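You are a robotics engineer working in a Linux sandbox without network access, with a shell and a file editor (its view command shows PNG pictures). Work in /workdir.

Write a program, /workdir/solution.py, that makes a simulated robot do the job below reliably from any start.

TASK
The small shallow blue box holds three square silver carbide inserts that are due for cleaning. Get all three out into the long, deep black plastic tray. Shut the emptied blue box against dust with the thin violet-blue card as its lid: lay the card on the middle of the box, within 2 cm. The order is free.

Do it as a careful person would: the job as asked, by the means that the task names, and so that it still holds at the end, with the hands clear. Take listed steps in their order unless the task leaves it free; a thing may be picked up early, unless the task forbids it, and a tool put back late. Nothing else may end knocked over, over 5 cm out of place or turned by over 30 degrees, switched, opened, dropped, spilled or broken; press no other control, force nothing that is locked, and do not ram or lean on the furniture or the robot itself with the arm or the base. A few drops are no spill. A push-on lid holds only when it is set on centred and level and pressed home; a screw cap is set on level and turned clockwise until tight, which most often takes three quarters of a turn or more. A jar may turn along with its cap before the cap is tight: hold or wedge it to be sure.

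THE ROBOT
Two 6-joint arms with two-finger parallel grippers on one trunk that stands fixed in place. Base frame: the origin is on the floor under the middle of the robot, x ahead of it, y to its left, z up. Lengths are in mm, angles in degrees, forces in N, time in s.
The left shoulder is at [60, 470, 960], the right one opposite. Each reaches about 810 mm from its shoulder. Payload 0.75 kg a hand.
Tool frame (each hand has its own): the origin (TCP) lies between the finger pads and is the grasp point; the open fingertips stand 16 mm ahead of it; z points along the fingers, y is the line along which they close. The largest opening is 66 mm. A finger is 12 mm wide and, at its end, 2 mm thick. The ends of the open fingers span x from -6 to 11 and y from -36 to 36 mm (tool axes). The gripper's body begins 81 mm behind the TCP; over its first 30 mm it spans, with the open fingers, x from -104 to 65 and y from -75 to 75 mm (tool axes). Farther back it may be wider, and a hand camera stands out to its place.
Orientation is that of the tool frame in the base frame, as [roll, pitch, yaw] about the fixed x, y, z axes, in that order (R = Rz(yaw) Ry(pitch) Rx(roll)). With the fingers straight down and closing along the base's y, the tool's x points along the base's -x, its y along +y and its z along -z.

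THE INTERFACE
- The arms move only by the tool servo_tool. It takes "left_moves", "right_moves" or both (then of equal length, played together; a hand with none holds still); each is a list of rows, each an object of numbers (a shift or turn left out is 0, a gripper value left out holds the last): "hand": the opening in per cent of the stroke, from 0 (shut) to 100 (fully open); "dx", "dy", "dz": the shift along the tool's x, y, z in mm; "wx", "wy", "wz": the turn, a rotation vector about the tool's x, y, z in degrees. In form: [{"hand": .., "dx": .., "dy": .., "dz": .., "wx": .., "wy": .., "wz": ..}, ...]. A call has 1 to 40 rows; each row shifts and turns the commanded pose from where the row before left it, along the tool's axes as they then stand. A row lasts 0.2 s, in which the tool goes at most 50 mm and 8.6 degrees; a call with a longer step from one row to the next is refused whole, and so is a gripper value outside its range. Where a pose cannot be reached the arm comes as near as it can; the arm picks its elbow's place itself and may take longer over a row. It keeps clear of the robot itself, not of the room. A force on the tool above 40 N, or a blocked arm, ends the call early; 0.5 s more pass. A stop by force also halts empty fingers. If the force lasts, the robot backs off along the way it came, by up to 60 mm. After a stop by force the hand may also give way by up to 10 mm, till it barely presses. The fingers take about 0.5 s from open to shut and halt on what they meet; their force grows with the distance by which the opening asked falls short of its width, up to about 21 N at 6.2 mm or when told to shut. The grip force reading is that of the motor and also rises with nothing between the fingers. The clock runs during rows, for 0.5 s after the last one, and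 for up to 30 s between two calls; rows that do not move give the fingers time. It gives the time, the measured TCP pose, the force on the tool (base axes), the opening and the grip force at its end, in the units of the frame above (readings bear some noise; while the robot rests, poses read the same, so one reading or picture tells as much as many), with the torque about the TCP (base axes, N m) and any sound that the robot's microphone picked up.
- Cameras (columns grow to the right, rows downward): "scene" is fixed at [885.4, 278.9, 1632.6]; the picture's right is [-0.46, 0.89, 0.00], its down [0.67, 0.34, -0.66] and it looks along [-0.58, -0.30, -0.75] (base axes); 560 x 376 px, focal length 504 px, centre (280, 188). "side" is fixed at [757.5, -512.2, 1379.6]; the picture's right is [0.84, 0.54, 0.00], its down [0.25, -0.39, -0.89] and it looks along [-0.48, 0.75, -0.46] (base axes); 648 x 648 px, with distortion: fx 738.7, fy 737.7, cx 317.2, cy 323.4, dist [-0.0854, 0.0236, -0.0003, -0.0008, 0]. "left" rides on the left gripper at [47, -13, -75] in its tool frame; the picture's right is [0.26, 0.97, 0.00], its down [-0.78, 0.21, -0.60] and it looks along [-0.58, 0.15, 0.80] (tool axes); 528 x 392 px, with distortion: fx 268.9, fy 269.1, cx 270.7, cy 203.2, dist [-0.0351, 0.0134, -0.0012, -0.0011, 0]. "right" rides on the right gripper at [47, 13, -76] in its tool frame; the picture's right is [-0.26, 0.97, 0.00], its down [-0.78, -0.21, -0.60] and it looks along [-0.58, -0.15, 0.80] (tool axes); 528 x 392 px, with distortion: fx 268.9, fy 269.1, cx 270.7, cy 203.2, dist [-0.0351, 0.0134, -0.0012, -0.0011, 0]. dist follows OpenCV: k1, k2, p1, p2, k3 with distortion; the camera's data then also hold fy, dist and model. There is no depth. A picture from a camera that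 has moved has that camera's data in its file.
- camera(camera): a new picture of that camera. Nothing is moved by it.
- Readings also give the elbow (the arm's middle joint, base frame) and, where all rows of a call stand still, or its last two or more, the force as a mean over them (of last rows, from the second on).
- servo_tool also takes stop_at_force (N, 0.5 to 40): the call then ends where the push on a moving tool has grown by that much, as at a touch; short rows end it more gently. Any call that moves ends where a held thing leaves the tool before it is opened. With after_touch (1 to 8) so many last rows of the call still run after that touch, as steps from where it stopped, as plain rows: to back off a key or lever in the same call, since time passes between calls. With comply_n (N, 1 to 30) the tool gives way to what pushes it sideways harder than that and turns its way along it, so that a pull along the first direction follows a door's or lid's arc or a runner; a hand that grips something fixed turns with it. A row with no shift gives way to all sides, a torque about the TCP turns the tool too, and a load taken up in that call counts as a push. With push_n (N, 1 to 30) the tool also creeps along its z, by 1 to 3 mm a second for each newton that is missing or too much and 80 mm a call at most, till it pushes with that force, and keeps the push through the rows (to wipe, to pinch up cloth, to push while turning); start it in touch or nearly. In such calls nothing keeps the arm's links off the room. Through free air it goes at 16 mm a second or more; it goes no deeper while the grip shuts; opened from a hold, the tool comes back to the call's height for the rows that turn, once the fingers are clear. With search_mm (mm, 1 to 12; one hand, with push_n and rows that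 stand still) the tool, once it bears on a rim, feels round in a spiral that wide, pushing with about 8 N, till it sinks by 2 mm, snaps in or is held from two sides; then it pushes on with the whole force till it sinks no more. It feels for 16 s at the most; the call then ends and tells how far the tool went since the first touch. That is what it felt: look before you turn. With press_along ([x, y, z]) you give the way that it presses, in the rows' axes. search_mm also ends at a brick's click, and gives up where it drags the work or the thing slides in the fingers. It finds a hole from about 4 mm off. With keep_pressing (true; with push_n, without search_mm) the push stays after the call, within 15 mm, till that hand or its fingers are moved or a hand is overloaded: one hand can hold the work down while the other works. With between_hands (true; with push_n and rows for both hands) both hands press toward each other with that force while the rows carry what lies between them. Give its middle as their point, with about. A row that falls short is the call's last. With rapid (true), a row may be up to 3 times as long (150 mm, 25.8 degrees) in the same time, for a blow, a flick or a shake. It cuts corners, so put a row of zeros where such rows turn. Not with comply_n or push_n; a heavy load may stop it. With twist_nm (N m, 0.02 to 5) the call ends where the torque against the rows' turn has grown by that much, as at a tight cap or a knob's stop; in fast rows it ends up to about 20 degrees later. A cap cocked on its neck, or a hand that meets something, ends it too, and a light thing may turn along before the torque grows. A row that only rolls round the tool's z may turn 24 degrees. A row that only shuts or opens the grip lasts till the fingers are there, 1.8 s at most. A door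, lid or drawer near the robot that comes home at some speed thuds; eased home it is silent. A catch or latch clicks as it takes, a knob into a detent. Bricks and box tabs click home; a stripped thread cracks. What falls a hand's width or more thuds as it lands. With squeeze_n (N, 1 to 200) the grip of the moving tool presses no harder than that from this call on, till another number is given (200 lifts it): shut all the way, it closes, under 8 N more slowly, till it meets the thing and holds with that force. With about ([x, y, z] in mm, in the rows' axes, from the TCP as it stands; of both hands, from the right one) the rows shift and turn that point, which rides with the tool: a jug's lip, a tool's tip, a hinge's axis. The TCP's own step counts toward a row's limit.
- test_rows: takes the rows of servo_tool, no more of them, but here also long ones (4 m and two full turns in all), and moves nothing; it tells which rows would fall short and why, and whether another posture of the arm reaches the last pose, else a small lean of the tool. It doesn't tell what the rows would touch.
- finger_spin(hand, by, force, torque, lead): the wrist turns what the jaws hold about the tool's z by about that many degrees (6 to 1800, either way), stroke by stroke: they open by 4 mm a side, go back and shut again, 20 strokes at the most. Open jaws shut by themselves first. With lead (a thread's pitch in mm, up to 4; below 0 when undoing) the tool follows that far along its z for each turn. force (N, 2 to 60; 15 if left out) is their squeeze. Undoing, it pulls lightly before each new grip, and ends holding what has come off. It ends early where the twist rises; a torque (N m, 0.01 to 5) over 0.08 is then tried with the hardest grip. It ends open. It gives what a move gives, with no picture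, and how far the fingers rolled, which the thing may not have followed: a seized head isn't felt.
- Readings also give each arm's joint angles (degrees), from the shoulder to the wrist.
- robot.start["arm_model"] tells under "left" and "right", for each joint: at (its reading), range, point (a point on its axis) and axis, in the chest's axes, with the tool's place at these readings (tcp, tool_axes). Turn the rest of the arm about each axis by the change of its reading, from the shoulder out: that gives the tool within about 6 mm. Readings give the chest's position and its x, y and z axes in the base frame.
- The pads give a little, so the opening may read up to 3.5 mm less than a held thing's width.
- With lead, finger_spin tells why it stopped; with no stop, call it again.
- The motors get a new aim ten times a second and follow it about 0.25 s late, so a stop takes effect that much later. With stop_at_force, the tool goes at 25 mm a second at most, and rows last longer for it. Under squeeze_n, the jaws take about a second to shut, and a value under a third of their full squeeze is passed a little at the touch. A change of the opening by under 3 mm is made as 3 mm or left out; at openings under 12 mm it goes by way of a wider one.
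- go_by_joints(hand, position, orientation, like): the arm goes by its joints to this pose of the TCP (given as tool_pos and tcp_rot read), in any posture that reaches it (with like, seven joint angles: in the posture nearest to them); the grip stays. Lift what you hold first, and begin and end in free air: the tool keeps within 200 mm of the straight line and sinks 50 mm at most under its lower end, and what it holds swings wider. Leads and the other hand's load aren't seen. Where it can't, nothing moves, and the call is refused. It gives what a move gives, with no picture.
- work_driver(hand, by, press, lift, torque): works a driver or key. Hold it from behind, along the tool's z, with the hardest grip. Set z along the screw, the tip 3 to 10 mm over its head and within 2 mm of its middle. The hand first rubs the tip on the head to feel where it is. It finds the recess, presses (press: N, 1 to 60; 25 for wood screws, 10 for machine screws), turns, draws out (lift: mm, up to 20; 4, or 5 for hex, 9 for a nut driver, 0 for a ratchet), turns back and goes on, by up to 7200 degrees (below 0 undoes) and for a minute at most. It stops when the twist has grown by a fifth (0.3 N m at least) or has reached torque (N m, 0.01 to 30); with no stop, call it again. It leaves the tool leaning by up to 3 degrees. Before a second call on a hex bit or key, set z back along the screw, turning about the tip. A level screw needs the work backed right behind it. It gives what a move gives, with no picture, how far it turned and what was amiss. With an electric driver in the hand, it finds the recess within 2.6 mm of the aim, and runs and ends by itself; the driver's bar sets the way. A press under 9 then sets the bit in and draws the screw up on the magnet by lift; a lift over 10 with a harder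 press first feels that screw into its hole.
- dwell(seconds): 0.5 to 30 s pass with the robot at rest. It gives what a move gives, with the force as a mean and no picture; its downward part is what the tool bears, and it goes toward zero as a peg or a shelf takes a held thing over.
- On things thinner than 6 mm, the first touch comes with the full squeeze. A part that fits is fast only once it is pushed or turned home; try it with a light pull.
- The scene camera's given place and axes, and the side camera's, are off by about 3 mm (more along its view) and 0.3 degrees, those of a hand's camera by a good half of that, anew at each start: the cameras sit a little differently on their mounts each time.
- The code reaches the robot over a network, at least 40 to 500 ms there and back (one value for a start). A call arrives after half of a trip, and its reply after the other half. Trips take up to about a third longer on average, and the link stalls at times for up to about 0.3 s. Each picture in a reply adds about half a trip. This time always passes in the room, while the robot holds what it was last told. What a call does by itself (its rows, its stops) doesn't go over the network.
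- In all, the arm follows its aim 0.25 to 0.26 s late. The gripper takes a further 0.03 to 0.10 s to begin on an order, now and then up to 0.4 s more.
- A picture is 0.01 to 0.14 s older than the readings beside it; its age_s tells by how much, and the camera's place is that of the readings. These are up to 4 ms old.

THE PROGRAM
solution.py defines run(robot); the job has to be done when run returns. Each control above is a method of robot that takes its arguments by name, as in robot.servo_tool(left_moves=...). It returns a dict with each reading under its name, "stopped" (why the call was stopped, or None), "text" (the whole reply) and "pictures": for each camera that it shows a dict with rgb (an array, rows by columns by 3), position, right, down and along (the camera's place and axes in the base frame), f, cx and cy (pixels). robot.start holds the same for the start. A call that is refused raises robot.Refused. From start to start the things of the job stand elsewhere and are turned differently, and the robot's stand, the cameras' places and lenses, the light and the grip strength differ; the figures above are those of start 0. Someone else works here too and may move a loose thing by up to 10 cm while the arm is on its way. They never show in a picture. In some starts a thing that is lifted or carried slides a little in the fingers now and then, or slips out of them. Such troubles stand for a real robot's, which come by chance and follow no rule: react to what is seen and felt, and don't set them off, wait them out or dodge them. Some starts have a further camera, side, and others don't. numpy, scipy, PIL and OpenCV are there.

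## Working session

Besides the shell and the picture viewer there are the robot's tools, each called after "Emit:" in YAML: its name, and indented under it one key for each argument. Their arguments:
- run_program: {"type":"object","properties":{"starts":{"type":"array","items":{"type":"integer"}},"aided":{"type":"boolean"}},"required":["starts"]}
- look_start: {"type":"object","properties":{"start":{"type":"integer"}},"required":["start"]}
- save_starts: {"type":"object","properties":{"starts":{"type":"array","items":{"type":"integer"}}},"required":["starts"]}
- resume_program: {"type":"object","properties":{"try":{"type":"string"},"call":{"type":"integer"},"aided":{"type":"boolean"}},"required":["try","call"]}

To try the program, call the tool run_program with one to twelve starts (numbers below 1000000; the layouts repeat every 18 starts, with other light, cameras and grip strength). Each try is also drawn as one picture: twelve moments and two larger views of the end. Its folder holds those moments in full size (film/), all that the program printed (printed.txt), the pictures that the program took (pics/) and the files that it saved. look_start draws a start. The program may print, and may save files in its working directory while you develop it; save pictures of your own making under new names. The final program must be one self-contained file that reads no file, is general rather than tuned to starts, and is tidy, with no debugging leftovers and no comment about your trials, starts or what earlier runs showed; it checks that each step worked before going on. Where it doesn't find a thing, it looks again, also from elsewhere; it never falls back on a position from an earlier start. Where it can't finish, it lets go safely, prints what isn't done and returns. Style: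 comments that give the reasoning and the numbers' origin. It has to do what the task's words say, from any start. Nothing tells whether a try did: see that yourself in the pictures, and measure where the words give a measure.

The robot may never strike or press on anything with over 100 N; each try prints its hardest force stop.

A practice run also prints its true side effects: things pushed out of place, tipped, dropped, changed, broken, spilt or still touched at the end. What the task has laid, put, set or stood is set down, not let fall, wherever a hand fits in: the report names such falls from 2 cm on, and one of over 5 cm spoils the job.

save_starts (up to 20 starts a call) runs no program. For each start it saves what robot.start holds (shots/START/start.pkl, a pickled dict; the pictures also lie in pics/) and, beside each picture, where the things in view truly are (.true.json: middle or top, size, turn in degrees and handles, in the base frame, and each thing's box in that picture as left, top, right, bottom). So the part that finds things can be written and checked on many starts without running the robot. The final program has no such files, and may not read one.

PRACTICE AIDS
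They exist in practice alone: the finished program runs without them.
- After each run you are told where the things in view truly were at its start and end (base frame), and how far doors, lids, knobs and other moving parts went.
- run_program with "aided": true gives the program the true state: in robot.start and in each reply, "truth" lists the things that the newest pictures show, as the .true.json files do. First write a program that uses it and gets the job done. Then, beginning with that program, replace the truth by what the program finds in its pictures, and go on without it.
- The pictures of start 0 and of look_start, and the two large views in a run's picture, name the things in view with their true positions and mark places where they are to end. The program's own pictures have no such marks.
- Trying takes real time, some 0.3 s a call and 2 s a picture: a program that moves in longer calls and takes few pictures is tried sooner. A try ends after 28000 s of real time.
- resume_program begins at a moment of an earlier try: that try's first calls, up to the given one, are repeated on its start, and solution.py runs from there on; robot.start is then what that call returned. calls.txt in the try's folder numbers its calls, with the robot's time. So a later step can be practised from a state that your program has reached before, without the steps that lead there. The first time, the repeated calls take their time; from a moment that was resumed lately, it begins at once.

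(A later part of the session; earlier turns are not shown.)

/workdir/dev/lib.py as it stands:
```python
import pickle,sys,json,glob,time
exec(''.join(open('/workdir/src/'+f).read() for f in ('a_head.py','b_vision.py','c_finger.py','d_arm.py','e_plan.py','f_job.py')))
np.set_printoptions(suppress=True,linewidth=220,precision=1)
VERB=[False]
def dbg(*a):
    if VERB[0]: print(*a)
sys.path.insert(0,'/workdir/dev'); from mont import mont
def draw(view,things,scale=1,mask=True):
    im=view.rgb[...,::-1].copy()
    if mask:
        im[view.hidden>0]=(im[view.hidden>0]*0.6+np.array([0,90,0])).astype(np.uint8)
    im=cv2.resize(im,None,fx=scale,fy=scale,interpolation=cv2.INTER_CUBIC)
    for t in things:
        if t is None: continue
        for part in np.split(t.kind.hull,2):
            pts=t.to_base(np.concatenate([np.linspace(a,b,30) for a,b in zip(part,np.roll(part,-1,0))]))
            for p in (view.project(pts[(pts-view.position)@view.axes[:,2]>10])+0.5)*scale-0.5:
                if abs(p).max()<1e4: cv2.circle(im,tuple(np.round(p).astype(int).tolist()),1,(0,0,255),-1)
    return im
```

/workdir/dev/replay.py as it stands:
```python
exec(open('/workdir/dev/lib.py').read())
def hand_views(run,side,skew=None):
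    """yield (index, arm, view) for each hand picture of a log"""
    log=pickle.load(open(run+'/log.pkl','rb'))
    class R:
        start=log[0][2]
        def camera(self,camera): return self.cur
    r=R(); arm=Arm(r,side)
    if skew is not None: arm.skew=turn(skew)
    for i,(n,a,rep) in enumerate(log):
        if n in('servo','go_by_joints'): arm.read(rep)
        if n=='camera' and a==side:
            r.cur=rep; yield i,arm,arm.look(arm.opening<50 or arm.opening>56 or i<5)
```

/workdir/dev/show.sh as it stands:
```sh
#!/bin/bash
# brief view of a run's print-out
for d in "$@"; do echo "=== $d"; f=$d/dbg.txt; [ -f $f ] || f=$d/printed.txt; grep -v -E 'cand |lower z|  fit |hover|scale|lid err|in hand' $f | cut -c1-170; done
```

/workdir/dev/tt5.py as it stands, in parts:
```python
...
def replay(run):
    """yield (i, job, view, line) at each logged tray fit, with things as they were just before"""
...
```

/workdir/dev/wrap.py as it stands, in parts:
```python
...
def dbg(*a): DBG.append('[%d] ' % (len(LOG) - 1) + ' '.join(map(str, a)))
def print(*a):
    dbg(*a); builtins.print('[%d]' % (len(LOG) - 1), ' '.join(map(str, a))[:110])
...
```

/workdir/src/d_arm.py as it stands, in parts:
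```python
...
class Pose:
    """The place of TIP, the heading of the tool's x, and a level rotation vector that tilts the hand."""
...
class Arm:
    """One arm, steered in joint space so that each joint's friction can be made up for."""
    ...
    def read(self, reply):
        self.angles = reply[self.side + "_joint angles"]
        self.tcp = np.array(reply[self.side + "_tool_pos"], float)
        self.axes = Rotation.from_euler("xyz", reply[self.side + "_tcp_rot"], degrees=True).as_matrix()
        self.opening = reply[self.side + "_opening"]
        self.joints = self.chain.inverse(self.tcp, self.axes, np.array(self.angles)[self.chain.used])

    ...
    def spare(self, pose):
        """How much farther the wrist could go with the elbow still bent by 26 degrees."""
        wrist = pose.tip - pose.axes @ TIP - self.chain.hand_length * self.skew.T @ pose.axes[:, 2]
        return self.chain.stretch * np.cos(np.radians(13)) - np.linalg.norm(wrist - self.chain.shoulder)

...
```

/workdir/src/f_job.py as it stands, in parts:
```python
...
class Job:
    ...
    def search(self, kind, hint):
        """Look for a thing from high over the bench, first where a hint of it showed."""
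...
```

```bash
cd /workdir && dev/show.sh runs/018_start18 | head -120
```

```text
=== runs/018_start18
[4] survey tray at (558.0, 25.2, 880.0), turned -88.5 0.9
[4] survey box at (440.0, 28.0, 880.0), turned -88.5 0.87
[4] survey card at (525.6, 225.0, 880.0), turned -88.5 0.78
[9]     tray tray at (562.8, 35.9, 879.4), turned -90.0 0.93 wrong 0.00
[9]     in tray [] 0
[11] take insert at (441.4, 37.2, 884.0), turned 0.1 hold(op 23 turn 270 lean 15 roll 0 shift [2.1 0. ] up 0 cost 1.1 short 0.0 None) 
[26]   down: off [ 0.2  1.  -0.8] tilt [0.3 0.4 0. ]
[27]   grip 14.1
[29] drop hold(op 22 turn 0 lean 20 roll 14 shift [-55.  -11.2] up 0 cost 6.8 short 0.4 tray) [574.   91.  883.7]
[32]     tray tray at (560.3, 36.7, 882.3), turned -90.7 0.91 wrong 0.00
[32]     in tray [] 0
[45]     tray tray at (559.1, 35.4, 882.3), turned -90.2 0.93 wrong 0.03
[45]     in tray [insert at (570.2, 92.2, 886.3), turned 0.7] 1
[47] take insert at (446.7, 52.2, 883.9), turned -0.4 hold(op 20 turn 270 lean 15 roll 0 shift [2.1 0. ] up 0 cost 1.7 short 0.0 None) 
[61]   down: off [-0.1 -0.8 -1.1] tilt [0.3 0.6 0. ]
[62]   grip 14.1
[64] drop hold(op 22 turn 180 lean -10 roll -20 shift [75.  23.7] up 0 cost 14.1 short 0.0 None) [582.9 110.3 886.9]
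[65]    STOPPED 65 stopped in row 14 (left hand): the held thing left the tool; the commanded pose is now the measured one
[66] Trying again: a move didn't finish: stopped in row 14 (left hand): the held thing left the tool; the commanded pose is now the measured one
[74]     tray tray at (562.7, 37.8, 879.8), turned -90.0 0.92 wrong 0.03
[74]     in tray [insert at (571.7, 92.8, 883.8), turned 1.5] 1
[78]     tray tray at (560.2, 35.9, 880.5), turned -90.1 0.91 wrong 0.03
[78]     in tray [insert at (570.2, 92.3, 884.5), turned 1.0] 1
[80]     tray tray at (564.2, 37.7, 880.5), turned -89.9 0.81 wrong 0.02
[80]     in tray [insert at (572.8, 93.9, 884.5), turned 1.2] 1
[82]     tray tray at (560.0, 35.4, 880.5), turned -90.1 0.91 wrong 0.03
[82]     in tray [insert at (570.3, 91.9, 884.5), turned 0.9] 1
[82] take insert at (439.0, 12.7, 884.5), turned 0.3 hold(op 23 turn 270 lean 20 roll 0 shift [2.9 0. ] up 0 cost 1.8 short 0.0 None) 
[99]   down: off [ 0.2  0.9 -1.1] tilt [-0.2  0.4  0. ]
[100]   grip 14.1
[102] drop hold(op 22 turn 180 lean -10 roll -20 shift [75.  23.7] up 0 cost 14.5 short 0.0 None) [583.7 110.3 885.1]
[104]     tray tray at (559.2, 35.1, 882.2), turned -90.4 0.94 wrong 0.09
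[104]     in tray [insert at (569.5, 93.2, 886.2), turned 1.4] 1
[119]     tray tray at (560.0, 32.8, 882.2), turned -89.9 0.90 wrong 0.07
[119]     in tray [insert at (581.4, 106.0, 886.2), turned -0.4, insert at (568.4, 92.3, 886.2), turned 1.6] 2
[123]     tray tray at (559.7, 33.5, 879.9), turned -89.9 0.89 wrong 0.09
[123]     in tray [insert at (582.2, 105.7, 883.9), turned 0.6, insert at (569.2, 91.9, 883.9), turned 1.6] 2
[125]     tray tray at (560.1, 34.2, 879.9), turned -89.6 0.85 wrong 0.04
[125]     in tray [insert at (584.8, 108.4, 883.9), turned 0.8, insert at (571.5, 94.1, 883.9), turned 2.2] 2
[127]     tray tray at (559.8, 35.4, 879.9), turned -89.7 0.89 wrong 0.07
[127]     in tray [insert at (582.5, 105.8, 883.9), turned 0.7, insert at (569.4, 92.0, 883.9), turned 1.2] 2
[129]     tray tray at (561.6, 37.8, 879.9), turned -89.7 0.93 wrong 0.05
[129]     in tray [insert at (583.1, 107.3, 883.9), turned 87.5, insert at (570.0, 93.3, 883.9), turned 0.7] 2
[133]     tray tray at (562.1, 37.8, 879.9), turned -89.8 0.81 wrong 0.09
[133] take insert at (486.7, 85.0, 879.9), turned 37.8 hold(op 28 turn 157.5 lean -25 roll 0 shift [-3.6  0. ] up 0 cost 5.0 short 0.0 None) FLIPPED
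[146]   down: off [ 3.3 -0.2 -0.4] tilt [1.6 0.4 0. ]
[148]   grip 0.0
[148] Trying again: the insert isn't in the fingers
[155]     tray tray at (563.2, 37.6, 879.9), turned -90.2 0.92 wrong 0.05
[155]     in tray [insert at (584.8, 107.0, 883.9), turned 87.1, insert at (571.7, 92.9, 883.9), turned 0.7] 2
[159]     tray tray at (560.3, 35.3, 879.7), turned -90.3 0.91 wrong 0.07
[159]     in tray [insert at (583.7, 105.5, 883.7), turned 88.3, insert at (570.7, 91.7, 883.7), turned 0.9] 2
[161]     tray tray at (564.4, 31.8, 879.7), turned -90.0 0.87 wrong 0.03
[161]     in tray [insert at (586.6, 108.1, 883.7), turned 86.4, insert at (573.5, 93.8, 883.7), turned 0.5] 2
[163]     tray tray at (561.2, 35.2, 879.7), turned -90.2 0.87 wrong 0.08
[163]     in tray [insert at (583.6, 105.5, 883.7), turned 87.6, insert at (570.7, 91.6, 883.7), turned 0.8] 2
[165]     tray tray at (562.9, 37.4, 879.7), turned -90.2 0.93 wrong 0.05
[165]     in tray [insert at (585.2, 107.0, 883.7), turned 1.3, insert at (572.0, 92.9, 883.7), turned 0.9] 2
[169]     tray tray at (563.2, 36.3, 879.7), turned -90.3 0.87 wrong 0.09
[169] take insert at (496.2, 83.6, 879.5), turned 36.4 hold(op 29 turn 135 lean -25 roll 0 shift [0.4 0. ] up 0 cost 7.9 short 0.0 None) FLIPPED
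[185]   down: off [ 0.5  0.1 -0. ] tilt [0.4 0.1 0. ]
[187]   grip 0.0
[187] Trying again: the insert isn't in the fingers
[195]     tray tray at (566.3, 36.9, 879.8), turned -91.2 0.93 wrong 0.05
[195]     in tray [insert at (588.1, 106.2, 883.8), turned 85.5, insert at (575.0, 92.2, 883.8), turned -0.0] 2
[199]     tray tray at (564.1, 35.2, 880.0), turned -91.2 0.91 wrong 0.07
[199]     in tray [insert at (586.8, 105.0, 884.0), turned 86.4, insert at (573.8, 91.0, 884.0), turned 0.0] 2
[201]     tray tray at (569.4, 36.5, 880.0), turned -90.9 0.82 wrong 0.04
[201]     in tray [insert at (576.5, 93.0, 884.0), turned -0.0, insert at (589.6, 107.4, 884.0), turned 86.0] 2
[203]     tray tray at (565.8, 34.7, 880.0), turned -91.1 0.89 wrong 0.07
[203]     in tray [insert at (586.9, 104.6, 884.0), turned 86.7, insert at (574.0, 90.7, 884.0), turned 89.5] 2
[205]     tray tray at (566.6, 36.7, 880.0), turned -91.1 0.93 wrong 0.04
[205]     in tray [insert at (587.8, 106.1, 884.0), turned 86.7, insert at (574.8, 92.0, 884.0), turned 0.3] 2
[211]     tray tray at (567.0, 37.9, 880.0), turned -91.1 0.85 wrong 0.04
[211] take insert at (500.6, 73.4, 879.4), turned 40.2 hold(op 29 turn 135 lean -25 roll 0 shift [-1.6  0. ] up 0 cost 6.4 short 0.0 None) FLIPPED
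[228]   down: off [-0.5 -0.9 -0.3] tilt [-0.   0.3  0. ]
[230]   grip 0.0
[230] Trying again: the insert isn't in the fingers
[237]     tray tray at (571.0, 36.0, 880.0), turned -91.6 0.93 wrong 0.04
[237]     in tray [insert at (591.7, 105.2, 884.0), turned 85.3, insert at (578.7, 91.0, 884.0), turned -0.4] 2
[241]     tray tray at (570.5, 33.4, 879.7), turned -91.5 0.90 wrong 0.08
[241]     in tray [insert at (590.2, 104.7, 883.7), turned 86.0, insert at (577.4, 90.7, 883.7), turned -0.4] 2
[243]     tray tray at (571.3, 30.4, 879.7), turned -91.0 0.80 wrong 0.04
[243]     in tray [insert at (579.6, 92.3, 883.7), turned 88.1, insert at (592.6, 106.9, 883.7), turned 0.9] 2
[245]     tray tray at (570.4, 32.0, 879.7), turned -91.4 0.93 wrong 0.09
[245]     in tray [insert at (590.2, 104.3, 883.7), turned 86.5, insert at (577.5, 90.3, 883.7), turned -0.6] 2
[247]     tray tray at (572.1, 36.1, 879.7), turned -91.3 0.93 wrong 0.04
[247]     in tray [insert at (591.6, 105.9, 883.7), turned 85.6, insert at (578.8, 91.6, 883.7), turned -0.1] 2
[257]     tray tray at (572.4, 36.6, 879.7), turned -91.3 0.77 wrong 0.02
[257] take insert at (504.7, 68.2, 879.2), turned 40.7 hold(op 29 turn 135 lean -25 roll 0 shift [-1.6  0. ] up 0 cost 6.5 short 0.0 None) FLIPPED
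[269]   down: off [ 0.7  0.6 -0.7] tilt [ 0.9 -0.1  0. ]
[271]   grip 0.0
[271] Trying again: the insert isn't in the fingers
[278]     tray tray at (579.2, 36.8, 879.8), turned -92.9 0.92 wrong 0.05
[278]     in tray [insert at (596.9, 105.3, 883.8), turned 77.6, insert at (585.1, 90.5, 883.8), turned -3.3] 2
[282]     tray tray at (576.3, 32.7, 879.7), turned -93.0 0.89 wrong 0.09
[282]     in tray [insert at (596.0, 104.2, 883.7), turned 77.4, insert at (584.1, 89.4, 883.7), turned -3.0] 2
[284]     tray tray at (580.0, 35.0, 879.7), turned -92.7 0.79 wrong 0.04
[284]     in tray [insert at (598.2, 106.2, 883.7), turned 76.6, insert at (586.2, 91.4, 883.7), turned -2.4] 2
[286]     tray tray at (577.0, 31.9, 879.7), turned -93.0 0.90 wrong 0.09
[286]     in tray [insert at (595.9, 104.0, 883.7), turned 77.5, insert at (584.0, 89.2, 883.7), turned -3.1] 2
[288]     tray tray at (578.0, 36.1, 879.7), turned -93.0 0.92 wrong 0.05
[288]     in tray [insert at (596.7, 105.1, 883.7), turned 76.8, insert at (584.8, 90.3, 883.7), turned -3.5] 2
[298]     tray tray at (579.0, 35.1, 879.7), turned -92.8 0.86 wrong 0.03
[298] take insert at (508.9, 68.0, 879.4), turned 41.0 hold(op 29 turn 135 lean -25 roll 0 shift [-3.6  0. ] up 0 cost 6.2 short 0.0 None) FLIPPED
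[309]   down: off [ 0.5  0.3 -0.2] tilt [ 0.6 -0.   0. ]
[311]   grip 0.0
[311] Trying again: the insert isn't in the fingers
[318]     tray tray at (581.8, 35.7, 879.8), turned -93.3 0.92 wrong 0.05
[318]     in tray [insert at (599.6, 104.5, 883.8), turned 76.9, insert at (587.6, 89.8, 883.8), turned -3.0] 2
[322]     tray tray at (579.2, 31.6, 880.2), turned -93.4 0.90 wrong 0.08
[322]     in tray [insert at (598.7, 103.1, 884.2), turned 77.4, insert at (586.8, 88.4, 884.2), turned -3.3] 2
[324]     tray tray at (583.5, 35.6, 880.2), turned -93.1 0.81 wrong 0.04
[324]     in tray [insert at (601.4, 105.6, 884.2), turned 76.7, insert at (589.3, 90.8, 884.2), turned -2.1] 2
[326]     tray tray at (580.4, 31.5, 880.2), turned -93.3 0.90 wrong 0.08
[326]     in tray [insert at (598.9, 103.1, 884.2), turned 77.2, insert at (586.9, 88.4, 884.2), turned -3.0] 2
[328]     tray tray at (581.7, 35.1, 880.2), turned -93.3 0.92 wrong 0.05
[328]     in tray [insert at (599.8, 104.3, 884.2), turned 77.6, insert at (587.8, 89.7, 884.2), turned -3.3] 2
[338]     tray tray at (581.9, 35.4, 880.2), turned -93.3 0.78 wrong 0.02
```

```bash
cd /workdir && cat dev/pic.py; sed -n '/\[133\] take/,/\[148\] Try/p' runs/018_start18/dbg.txt | cut -c1-170; python3 - <<'E'
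import pickle
log=pickle.load(open('runs/018_start18/log.pkl','rb'))
for i in range(130,190):
    n,a,r=log[i]
    if n=='camera': print(i,a,end='; ')
E
```

```text
# pic.py run idx idx ... : montage of the pictures at these log indices
import sys,pickle,cv2,numpy as np
sys.path.insert(0,'/workdir/dev'); from mont import mont
log=pickle.load(open(sys.argv[1]+'/log.pkl','rb')); ims=[]
for a in sys.argv[2:]:
    i=int(a); n,c,r=log[i]
    while n!='camera': i+=1; n,c,r=log[i]
    im=np.ascontiguousarray(r['pictures'][c]['rgb'][...,::-1]); cv2.putText(im,'%d %s'%(i,c),(5,18),0,0.55,(0,255,255),1); ims.append(im)
mont(ims,'/tmp/m.png',min(3,len(ims)),(392,528))
[133] take insert at (486.7, 85.0, 879.9), turned 37.8 hold(op 28 turn 157.5 lean -25 roll 0 shift [-3.6  0. ] up 0 cost 5.0 short 0.0 None) FLIPPED
[138]     fit box at (440.3, 33.8, 879.9), turned -89.3 0.05/0.40 [ 0.8 -2.3 -0. ]
[138]         scale 0.92
[138]       cand insert at (486.7, 86.5, 879.9), turned 40.0 13 -> [487.1  86.8 879.9] 40 0.71
[138]   hover 30 err [-0.6 -2.3 29.7]
[140]     fit box at (440.7, 33.4, 879.9), turned -89.1 0.12/0.47 [ 0.6 -2.2 -0. ]
[140]         scale 0.90
[140]       cand insert at (487.1, 86.8, 879.9), turned 40.0 13 -> [488.   87.  879.9] 39 0.74
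[140]   hover 7 err [-1.7 -0.6  7.3]
[141]       lower z-floor 0.6 [488.6  87.7] lag 0.93 0.19
[142]       lower z-floor 0.4 [488.7  86.9] lag 0.39 0.09
[143]       lower z-floor 0.4 [488.8  86.8] lag 0.59 0.25
[144]       lower z-floor 0.4 [488.8  86.9] lag 0.79 0.40
[145]       lower z-floor 0.4 [488.9  86.9] lag 0.99 0.58
[146]     fit box at (441.2, 33.3, 879.8), turned -89.2 0.17/0.48 [ 0.5 -2.2 -0. ]
[146]         scale 0.90
[146]       cand insert at (488.0, 87.0, 879.9), turned 40.0 13 -> [488.5  87.  879.9] 38 0.81
[146]   down: off [ 3.3 -0.2 -0.4] tilt [1.6 0.4 0. ]
[148]   grip 0.0
[148] Trying again: the insert isn't in the fingers
131 left; 133 left; 138 left; 140 left; 146 left; 153 left; 155 left; 157 left; 159 left; 161 left; 163 left; 165 left; 167 left; 169 left; 172 left; 177 left; 179 left; 185 left; 
```

```bash
cd /workdir && python3 dev/pic.py runs/018_start18 133 138 146 153 179 185
```

```text
(no output)
```

View /tmp/m.png

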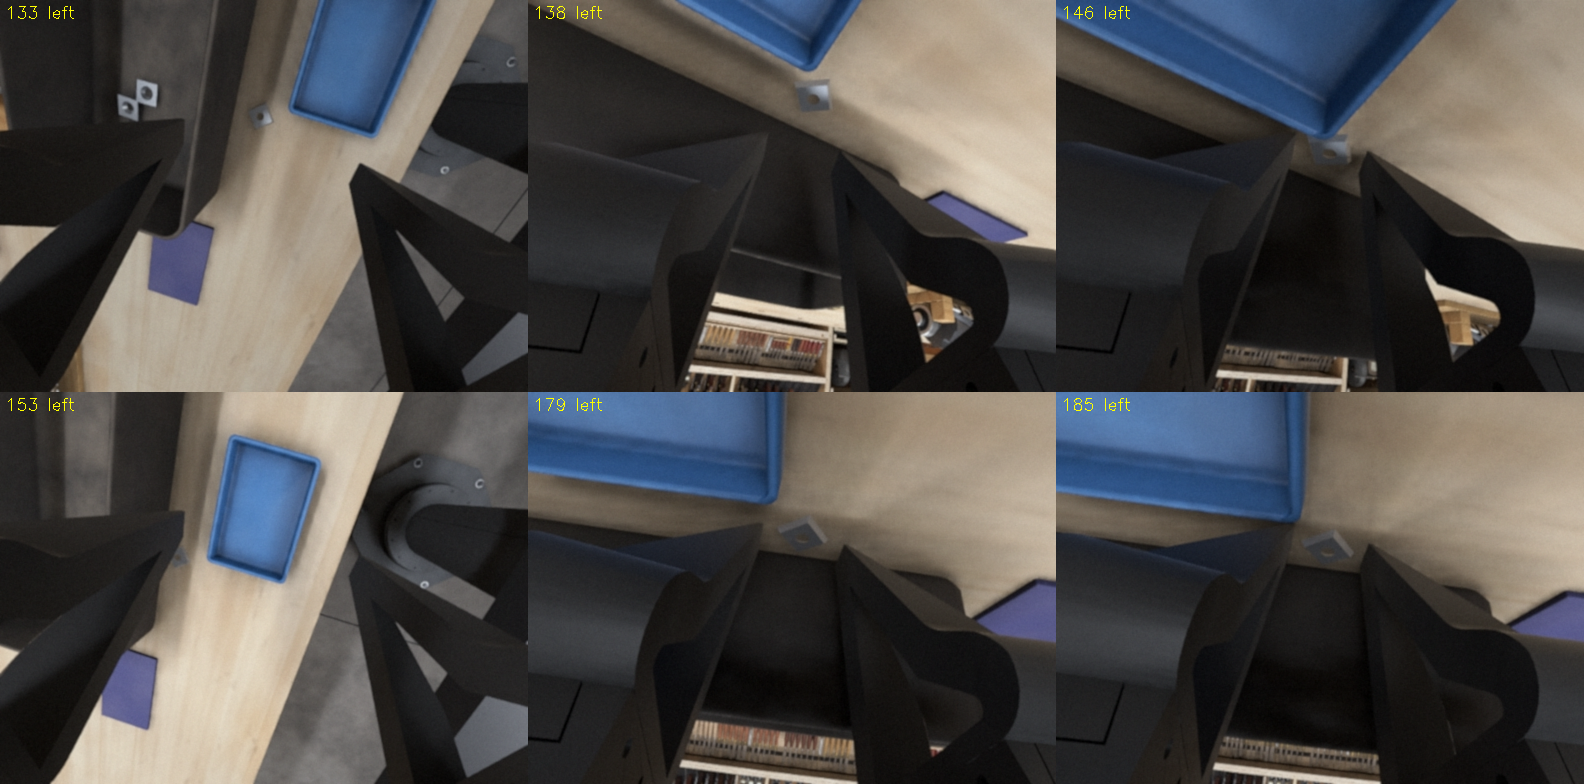

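```bash
cd /workdir && ls runs/018_start18; grep -l 'left the tool' runs/*/printed.txt | while read f; do d=$(dirname $f); echo $d $(cat $d/dbg.txt $d/printed.txt 2>/dev/null | grep -c INJECT) $(grep -h 'left the tool' $f | cut -c1-70| head -3); done; echo; grep -h -A0 'make room insert' runs/*/dbg.txt runs/*/printed.txt | cut -c1-220 | head -20; python3 - <<'E'
exec(open('/workdir/dev/replay.py').read())
log=pickle.load(open('runs/018_start18/log.pkl','rb'))
class R: start=log[0][2]
a=Arm(R,'left'); print(a.chain.stretch,a.chain.hand_length,a.chain.shoulder)
for p in [(440,30),(470,100),(490,30),(440,100),(490,-30),(440,-30)]:
    print(p,[round(a.spare(Pose([*p,880+h],180)),0) for h in (0,50,92)])
E
```

```text
calls.txt
dbg.txt
film
film.png
log.pkl
pics
printed.txt
solution.py
runs/007_start0 0 STOPPED 94 stopped in row 4 (left hand): the held thing left the to Trying again: a move was stopped: stopped in row 4 (left hand): the he
runs/009_start0 0 STOPPED 24 stopped in row 7 (left hand): the held thing left the to Trying again: a move was stopped: stopped in row 7 (left hand): the he STOPPED 44 stopped in row 6 (left hand): the held thing left the to
runs/009_start5 0 STOPPED 69 stopped in row 3 (left hand): the held thing left the to Trying again: a move was stopped: stopped in row 3 (left hand): the he
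runs/010_start11 0 STOPPED 30 stopped in row 1 (right hand): the held thing left the t Trying again: a move didn't finish: stopped in row 1 (right hand): the STOPPED 93 stopped in row 11 (right hand): the held thing left the
runs/011_start0 0 [83] Trying again: a move didn't finish: stopped in row 3 (left hand): [112] Trying again: a move didn't finish: stopped in row 8 (left hand)
runs/011_start11 0 [54] Trying again: a move didn't finish: stopped in row 6 (right hand) [180] Trying again: a move didn't finish: stopped in row 6 (left hand) [200] Trying again: a move didn't finish: stopped in row 4 (left hand)
runs/011_start16 0 [149] Trying again: a move didn't finish: stopped in row 3 (right hand
runs/012_start7 4 [45] Trying again: a move didn't finish: stopped in row 6 (right hand) [127] Trying again: a move didn't finish: stopped in row 5 (right hand [427] Trying again: a move didn't finish: stopped in row 10 (left hand
runs/012_start8 4 [228] Trying again: a move didn't finish: stopped in row 4 (right hand
runs/013_start0 6 [132] Trying again: a move didn't finish: stopped in row 3 (left hand) [164] Trying again: a move didn't finish: stopped in row 12 (left hand
runs/013_start7 7 [68] Trying again: a move didn't finish: stopped in row 7 (right hand) [213] Trying again: a move didn't finish: stopped in row 18 (right han [250] Trying again: a move didn't finish: stopped in row 4 (right hand
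runs/013_start9 7 [180] Trying again: a move didn't finish: stopped in row 3 (left hand) [219] Trying again: a move didn't finish: stopped in row 4 (left hand) [280] Trying again: a move didn't finish: stopped in row 4 (left hand)
runs/014_start0 5 [54] Trying again: a move didn't finish: stopped in row 6 (left hand): [109] Trying again: a move didn't finish: stopped in row 3 (left hand) [195] Trying again: a move didn't finish: stopped in row 9 (left hand)
runs/014_start13 4 [129] Trying again: a move didn't finish: stopped in row 4 (left hand) [171] Trying again: a move didn't finish: stopped in row 4 (left hand) [225] Trying again: a move didn't finish: stopped in row 4 (left hand)
runs/014_start16 4 [95] Trying again: a move didn't finish: stopped in row 7 (right hand)
runs/014_start7 5 [77] Trying again: a move didn't finish: stopped in row 8 (right hand) [134] Trying again: a move didn't finish: stopped in row 6 (right hand [217] Trying again: a move didn't finish: stopped in row 7 (left hand)
runs/018_start18 0 [66] Trying again: a move didn't finish: stopped in row 14 (left hand) [816] Trying again: a move didn't finish: stopped in row 3 (left hand)

[269] make room insert at (390.4, -98.4, 874.7), turned 63.4 insert at (389.6, -115.4, 874.7), turned 84.7 [0.8 8.2 0. ] hold(op 0 turn 90 lean -20 roll 0 shift [0 0] up 0 cost 1.8 short 0.0 None)
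--
[360] make room insert at (391.9, -93.7, 874.9), turned 62.7 insert at (388.6, -114.7, 874.9), turned 84.8 [0.7 7.7 0. ] hold(op 0 turn 90 lean -20 roll 0 shift [0 0] up 0 cost 1.8 short 0.0 None)
--
[108] make room insert at (421.5, 3.0, 879.5), turned 26.3 box at (382.5, -22.3, 879.5), turned -86.7 [11.5  0.7  0. ] hold(op 0 turn 180 lean -15 roll 0 shift [0 0] cost 6.7 short 4.7 box)
--
[120] make room insert at (422.0, 2.8, 879.5), turned 26.6 box at (383.0, -22.6, 879.5), turned -86.7 [11.6  0.7  0. ] hold(op 0 turn 180 lean -15 roll 0 shift [0 0] cost 6.8 short 4.8 box)
--
[132] make room insert at (422.0, 3.5, 879.7), turned 26.3 box at (382.9, -21.7, 879.7), turned -86.5 [11.3  0.7  0. ] hold(op 0 turn 180 lean -15 roll 0 shift [0 0] cost 6.7 short 4.6 box)
--
[144] make room insert at (422.0, 3.6, 879.7), turned 26.9 box at (383.1, -21.6, 879.7), turned -86.5 [11.7  0.7  0. ] hold(op 0 turn 180 lean -15 roll 0 shift [0 0] cost 6.9 short 4.8 box)
--
[157] make room insert at (422.1, 3.8, 879.7), turned 26.1 box at (383.3, -21.3, 879.7), turned -86.4 [11.5  0.7  0. ] hold(op 0 turn 180 lean -15 roll 0 shift [0 0] cost 7.0 short 4.8 box)
--
[169] make room insert at (421.9, 4.0, 879.8), turned 26.9 box at (383.2, -21.3, 879.8), turned -86.5 [11.9  0.7  0. ] hold(op 0 turn 180 lean -15 roll 0 shift [0 0] cost 7.2 short 5.1 box)
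--
[181] make room insert at (421.9, 3.9, 879.4), turned 26.8 box at (383.3, -21.1, 879.4), turned -86.4 [11.8  0.7  0. ] hold(op 0 turn 180 lean -15 roll 0 shift [0 0] cost 7.2 short 5.1 box)
--
[194] make room insert at (421.8, 3.8, 879.8), turned 25.9 box at (383.1, -21.3, 879.8), turned -86.4 [11.5  0.7  0. ] hold(op 0 turn 180 lean -15 roll 0 shift [0 0] cost 7.0 short 4.9 box)
--
605.7893588161379 199.70923864458555 [ 59.9 469.9 960.2]
(440, 30) [np.float64(-9.0), np.float64(-22.0), np.float64(-36.0)]
(470, 100) [np.float64(20.0), np.float64(6.0), np.float64(-9.0)]
(490, 30) [np.float64(-42.0), np.float64(-54.0), np.float64(-68.0)]
(440, 100) [np.float64(41.0), np.float64(26.0), np.float64(11.0)]
(490, -30) [np.float64(-85.0), np.float64(-97.0), np.float64(-109.0)]
(440, -30) [np.float64(-54.0), np.float64(-66.0), np.float64(-79.0)]
```

```bash
cd /workdir && cat dev/exp.py; dev/show.sh runs/015_start13 runs/016_start13 | grep -v 'tray' | cut -c1-190 | head -50; sed -n '/\[659\] Try/,$p' runs/018_start18/dbg.txt | grep -E 'take|grip|down:|Try|drop|make' | cut -c1-190
```

```text
class Resumed:
    def __init__(self, robot):
        self._r = robot; self.Refused = robot.Refused
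        self.start = dict(robot.servo_tool(left_moves=[{'dx': 0.0}])); self.start.setdefault('arm_model', MODEL)
        self.start['pictures'] = {'scene': None, 'side': None}
    def __getattr__(self, name): return getattr(self._r, name)

def run(robot):
    J = Job(Resumed(robot))
    J.arm = J.arms[0]
    for a in J.arms: a.rebase()
    J.find_all(); J.arm = None; J.use(J.arms[0]); J.inserts_in_box()
    arm = J.arm; insert = None; stats = {}
    def see(before):
        view, place = arm.look(), J.box.to_own(before.foot)
        shows = J.measure(view, BOX, 12, 6)
        expected = Thing(INSERT, J.box.to_base(place), before.yaw)
        n = min(sure(J.inserts_on(view, None, expected.foot, 30)), key=expected.distance, default=None)
        return n.turned_like(expected) if n and n.distance(expected) < 14 else expected
    for k, (mode, lean) in enumerate(TRIALS):
        try:
            if insert is None:
                insert = J.strays()[0]
                turned = best_hold(arm, insert, [h for h in insert_holds() if h.lean == lean and h.opening == 23], list(J.things.values())).turned
                arm.go(Hold(23, turned, lean).pose(insert).at_height(J.bench + TRAVEL))
            hold = Hold(23, turned, lean, shift=(lean / 7, 0))
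            arm.go(hold.pose(insert).shifted(25 * UP), 3, 70, 23)
            insert = see(insert)
            arm.go(hold.pose(insert).shifted(7 * UP), 1.5, 70)
            arm.lower(hold.pose(insert).tip[2], 4)
            if mode in ('12', '200', '8'): arm.grip(0, squeeze_n=int(mode))
            if mode == 'twice':
                arm.grip(0, squeeze_n=12); arm.grip(19); arm.send([arm.aim + 0.3 * arm.SHOULDER], 2); arm.grip(0)
            if mode == '12>200':
                arm.grip(0, squeeze_n=12); arm.grip(0, squeeze_n=200)
            if mode == '200>6':
                arm.grip(0, squeeze_n=200); arm.grip(0, squeeze_n=6)
            if mode == '12>4':
                arm.grip(0, squeeze_n=12); arm.grip(0, squeeze_n=4)
            ops = [arm.opening]; tilt = arm.pose().tilt - hold.pose(insert).tilt
            try:
                arm.drive(arm.pose().shifted(7 * UP), 40); arm.send([], 5); ops.append(arm.opening)
                arm.lower(hold.pose(insert).tip[2], 4); arm.ease()
            except Trouble as t:
                ops.append(-1)
            dbg('TRIAL', mode, lean, ops, tilt)
            stats.setdefault((mode, lean), []).append(int(ops[-1] > 10))
            arm.grip(23)
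        except Trouble as t:
            print('trouble', t); insert = None
    for k, v in stats.items(): print(k, v)
TRIALS = [(m, -20) for m in ('12', '200', 'twice', '12>200', '200>6', '12>4')] * 5
=== runs/015_start13
[6] survey box at (388.0, 28.0, 880.0), turned -91.5 0.82
[6] survey card at (401.4, 183.6, 880.0), turned -91.5 0.76
[41] sq 12 press 0 lean -20 short 0.0 dz 0.0 [13.8, 13.8, 13.8, 13.8, 13.8]
[76] sq 5 press 0 lean -20 short 0.0 dz 0.4 [17.3, 0.8, 0.8, 0.8, 0.8]
[95]    STOPPED 95 stopped in row 4 (left hand): the held thing left the tool; the commanded pose is now the measured one
[96] sq 200 press 0 lean -20 short 0.0 dz 0.1 [13.0, -1]
[121]    STOPPED 121 stopped in row 5 (left hand): the held thing left the tool; the commanded pose is now the measured one
[122] sq 12 press 1.0 lean -20 short 0.0 dz 0.1 [13.8, -1]
[151] sq 200 press 1.0 lean -20 short 0.0 dz -0.1 [13.1, 13.1, 13.1, 13.1, 13.1]
[182]    STOPPED 182 stopped in row 4 (left hand): the held thing left the tool; the commanded pose is now the measured one
[183] sq 12 press 0 lean 10 short 0.6 dz -0.2 [13.6, -1]
[214]    STOPPED 214 stopped in row 1 (left hand): the force on the tool passed its limit at 40 N (the readings are from after the stop); the commanded pose is now the me
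[215]    STOPPED 215 stopped (left hand): the held thing left the tool; the commanded pose is now the measured one
[215] trouble a move didn't finish: stopped in row 1 (left hand): the force on the tool passed its limit at 40 N (the readings are from after the stop); the commanded pos
[216]    STOPPED 216 stopped in row 8 (left hand): the force on the tool passed its limit at 40 N (the readings are from after the stop); the commanded pose is now the me
[217] trouble a move didn't finish: stopped in row 8 (left hand): the force on the tool passed its limit at 40 N (the readings are from after the stop); the commanded pos
[248] sq 3 press 0 lean -20 short 0.0 dz 0.1 [17.3, 0.0, 0.0, 0.0, 0.0]
=== runs/016_start13
[6] survey box at (388.0, 28.0, 880.0), turned -91.5 0.81
[6] survey card at (401.4, 183.6, 880.0), turned -91.5 0.76
[29]    STOPPED 29 stopped in row 3 (left hand): the held thing left the tool; the commanded pose is now the measured one
[30] TRIAL 12 -20 [13.8, -1] [0.5 0.  0. ]
[45]    STOPPED 45 stopped in row 3 (left hand): the held thing left the tool; the commanded pose is now the measured one
[46] TRIAL 200 -20 [13.0, -1] [ 0.6 -0.   0. ]
[69] TRIAL twice -20 [13.8, 13.8] [ 0.2 -0.1  0. ]
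[85]    STOPPED 85 stopped in row 3 (left hand): the held thing left the tool; the commanded pose is now the measured one
[86] TRIAL 12>200 -20 [13.1, -1] [0.3 0.7 0. ]
[109] TRIAL 200>6 -20 [13.8, 13.8] [0.4 0.4 0. ]
[126]    STOPPED 126 stopped in row 3 (left hand): the held thing left the tool; the commanded pose is now the measured one
[127] TRIAL 12>4 -20 [14.1, -1] [0.2 0.1 0. ]
[144]    STOPPED 144 stopped in row 3 (left hand): the held thing left the tool; the commanded pose is now the measured one
[145] TRIAL 12 -20 [13.8, -1] [ 0.  -0.3  0. ]
[164] TRIAL 200 -20 [13.1, 13.1] [ 0.1 -0.3  0. ]
[181]    STOPPED 181 stopped in row 3 (left hand): the held thing left the tool; the commanded pose is now the measured one
[182] TRIAL twice -20 [13.8, -1] [ 0.1 -0.3  0. ]
[197]    STOPPED 197 stopped in row 3 (left hand): the held thing left the tool; the commanded pose is now the measured one
[198] TRIAL 12>200 -20 [13.1, -1] [ 0.1 -0.3  0. ]
[220] TRIAL 200>6 -20 [13.9, 13.9] [ 0.4 -0.2  0. ]
[235]    STOPPED 235 stopped in row 3 (left hand): the held thing left the tool; the commanded pose is now the measured one
[236] TRIAL 12>4 -20 [14.1, -1] [0.6 0.2 0. ]
[252]    STOPPED 252 stopped in row 4 (left hand): the held thing left the tool; the commanded pose is now the measured one
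[253] TRIAL 12 -20 [13.8, -1] [0.2 0.  0. ]
[277] TRIAL 200 -20 [13.1, 13.1] [0.5 0.3 0. ]
[294]    STOPPED 294 stopped in row 3 (left hand): the held thing left the tool; the commanded pose is now the measured one
[295] TRIAL twice -20 [13.8, -1] [ 0.1 -0.   0. ]
[309]    STOPPED 309 stopped in row 3 (left hand): the held thing left the tool; the commanded pose is now the measured one
[310] TRIAL 12>200 -20 [13.1, -1] [0.2 0.2 0. ]
[333] TRIAL 200>6 -20 [13.8, 13.8] [ 0.2 -0.1  0. ]
[350]    STOPPED 350 stopped in row 3 (left hand): the held thing left the tool; the commanded pose is now the measured one
[659] Trying again: the insert isn't in the fingers
[687] take insert at (540.9, 47.5, 877.7), turned 25.8 hold(op 28 turn 157.5 lean -35 roll 3 shift [-3.  0.] up 0 cost 9.6 short 0.0 tray) FLIPPED
[713]   down: off [ 0.3  0.5 -1.1] tilt [1.  0.1 0. ]
[715]   grip 0.0
[715] Trying again: the insert isn't in the fingers
[742] take insert at (546.5, 42.5, 876.9), turned 34.8 hold(op 29 turn 135 lean -35 roll 0 shift [-1.  0.] up 0 cost 10.3 short 0.0 None) 
[767]   down: off [-3.6 -1.6 -2. ] tilt [-0.4  0.1  0. ]
[768]   grip 0.0
[768] Trying again: the insert isn't in the fingers
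[794] take insert at (531.3, 41.5, 878.6), turned 35.8 hold(op 23 turn 270 lean 30 roll 0 shift [4.3 0. ] up 0 cost 3.0 short 0.0 None) 
[810]   down: off [ 2.1 -0.3 -1.9] tilt [0.1 0.5 0. ]
[811]   grip 13.8
[814] drop hold(op 22 turn 180 lean -35 roll -20 shift [95.  18.7] up 8 cost 422.2 short 30.3 tray) [642.5 130.  894.3]
[814] Trying again: no free spot in the tray is within reach
[814] drop hold(op 22 turn 180 lean -35 roll -20 shift [95.  18.7] up 8 cost 422.2 short 30.3 tray) [642.5 130.  894.3]
[814] Trying again: no free spot in the tray is within reach
[816] Trying again: a move didn't finish: stopped in row 3 (left hand): the held thing left the tool; the commanded pose is now the measured one
[826] take card at (527.6, 232.9, 878.4), turned -90.3 hold(op 64 turn 0 lean 15 roll 0 shift [1.5 0. ] up 0 cost 0.9 short 0.0 None) 
[841]   down: off [-0.2  0.1 -1.7] tilt [0.2 1.2 0. ]
[842]   grip 53.6
```

```bash
cd /workdir && python3 - <<'E'
import re,glob,os
for d in sorted(glob.glob('runs/01[0-4]_*')):
    f=d+'/dbg.txt' if os.path.exists(d+'/dbg.txt') else d+'/printed.txt'
    L=open(f).read().split('\n')
    for i,l in enumerate(L):
        m=re.search(r'take insert at \(([^)]*)\).*op (\S+) turn (\S+) lean (\S+) roll (\S+).*short (\S+)',l)
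        if m and (float(m[3])%90 or float(m[1].split(',')[2])<881.3 and 0):
            res=[x for x in L[i+1:i+200] if re.search('  grip|Trying|drop hold',x)][:2]
            print(d[5:],m[1],'op',m[2],'turn',m[3],'lean',m[4],'short',m[6],'|',' | '.join(r[:48] for r in res))
E
```

```text
012_start3 435.8, -23.3, 882.9 op 28 turn 157.5 lean -20 short 0.0 | [124] Trying again: the insert is no longer unde | [147] Trying again: the insert is no longer unde
012_start3 434.9, -23.8, 882.9 op 28 turn 157.5 lean -20 short 0.0 | [147] Trying again: the insert is no longer unde | [172] Trying again: the insert is no longer unde
012_start3 434.8, -23.8, 883.1 op 28 turn 157.5 lean -20 short 0.0 | [172] Trying again: the insert is no longer unde | [200] Trying again: the insert is no longer unde
012_start3 434.7, -23.8, 883.2 op 28 turn 157.5 lean -20 short 0.0 | [200] Trying again: the insert is no longer unde | [227] Trying again: the insert is no longer unde
012_start3 434.5, -24.3, 882.9 op 28 turn 157.5 lean -20 short 0.0 | [227] Trying again: the insert is no longer unde | [253] Trying again: the insert is no longer unde
012_start3 434.1, -24.3, 883.1 op 28 turn 157.5 lean -20 short 0.0 | [253] Trying again: the insert is no longer unde | [280] Trying again: the insert is no longer unde
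012_start3 434.1, -24.3, 883.3 op 28 turn 157.5 lean -20 short 0.0 | [280] Trying again: the insert is no longer unde | [309] Trying again: the insert is no longer unde
012_start3 434.1, -24.1, 883.3 op 28 turn 157.5 lean -20 short 0.0 | [309] Trying again: the insert is no longer unde | [337] Trying again: the insert is no longer unde
012_start3 434.0, -24.3, 883.3 op 28 turn 157.5 lean -20 short 0.0 | [337] Trying again: the insert is no longer unde | [364] Trying again: the insert is no longer unde
012_start3 434.0, -24.0, 883.3 op 28 turn 157.5 lean -20 short 0.0 | [364] Trying again: the insert is no longer unde | [389] Trying again: the insert is no longer unde
012_start3 434.1, -24.0, 883.1 op 28 turn 157.5 lean -20 short 0.0 | [389] Trying again: the insert is no longer unde | [414] Trying again: the insert is no longer unde
012_start3 434.1, -24.1, 883.4 op 28 turn 157.5 lean -20 short 0.0 | [414] Trying again: the insert is no longer unde | [443]   grip 14.2
012_start3 434.0, -24.5, 882.9 op 28 turn 157.5 lean -20 short 0.0 | [443]   grip 14.2 | [445] drop hold(op 22 turn 0 lean -20 roll 14 sh
012_start8 363.5, -27.1, 883.8 op 28 turn 112.5 lean -10 short 0.0 | [190]   grip 16.1 | [191] Trying again: the insert isn't in the fing
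012_start8 364.6, -31.4, 884.1 op 28 turn 112.5 lean -10 short 0.6 | [208]   grip 16.3 | [209] Trying again: the insert isn't in the fing
012_start8 365.8, -35.1, 883.5 op 28 turn 112.5 lean -10 short 0.2 | [226]   grip 17.4 | [228] Trying again: a move didn't finish: stoppe
013_start7 383.3, -94.6, 877.9 op 28 turn 67.5 lean -25 short 0.3 | [248]   grip 13.8 | [250] Trying again: a move didn't finish: stoppe
014_start7 372.6, -82.6, 877.0 op 28 turn 112.5 lean -15 short 0.5 | [170]   grip 13.8 | [172] drop hold(op 22 turn 0 lean -10 roll 0 shi
```

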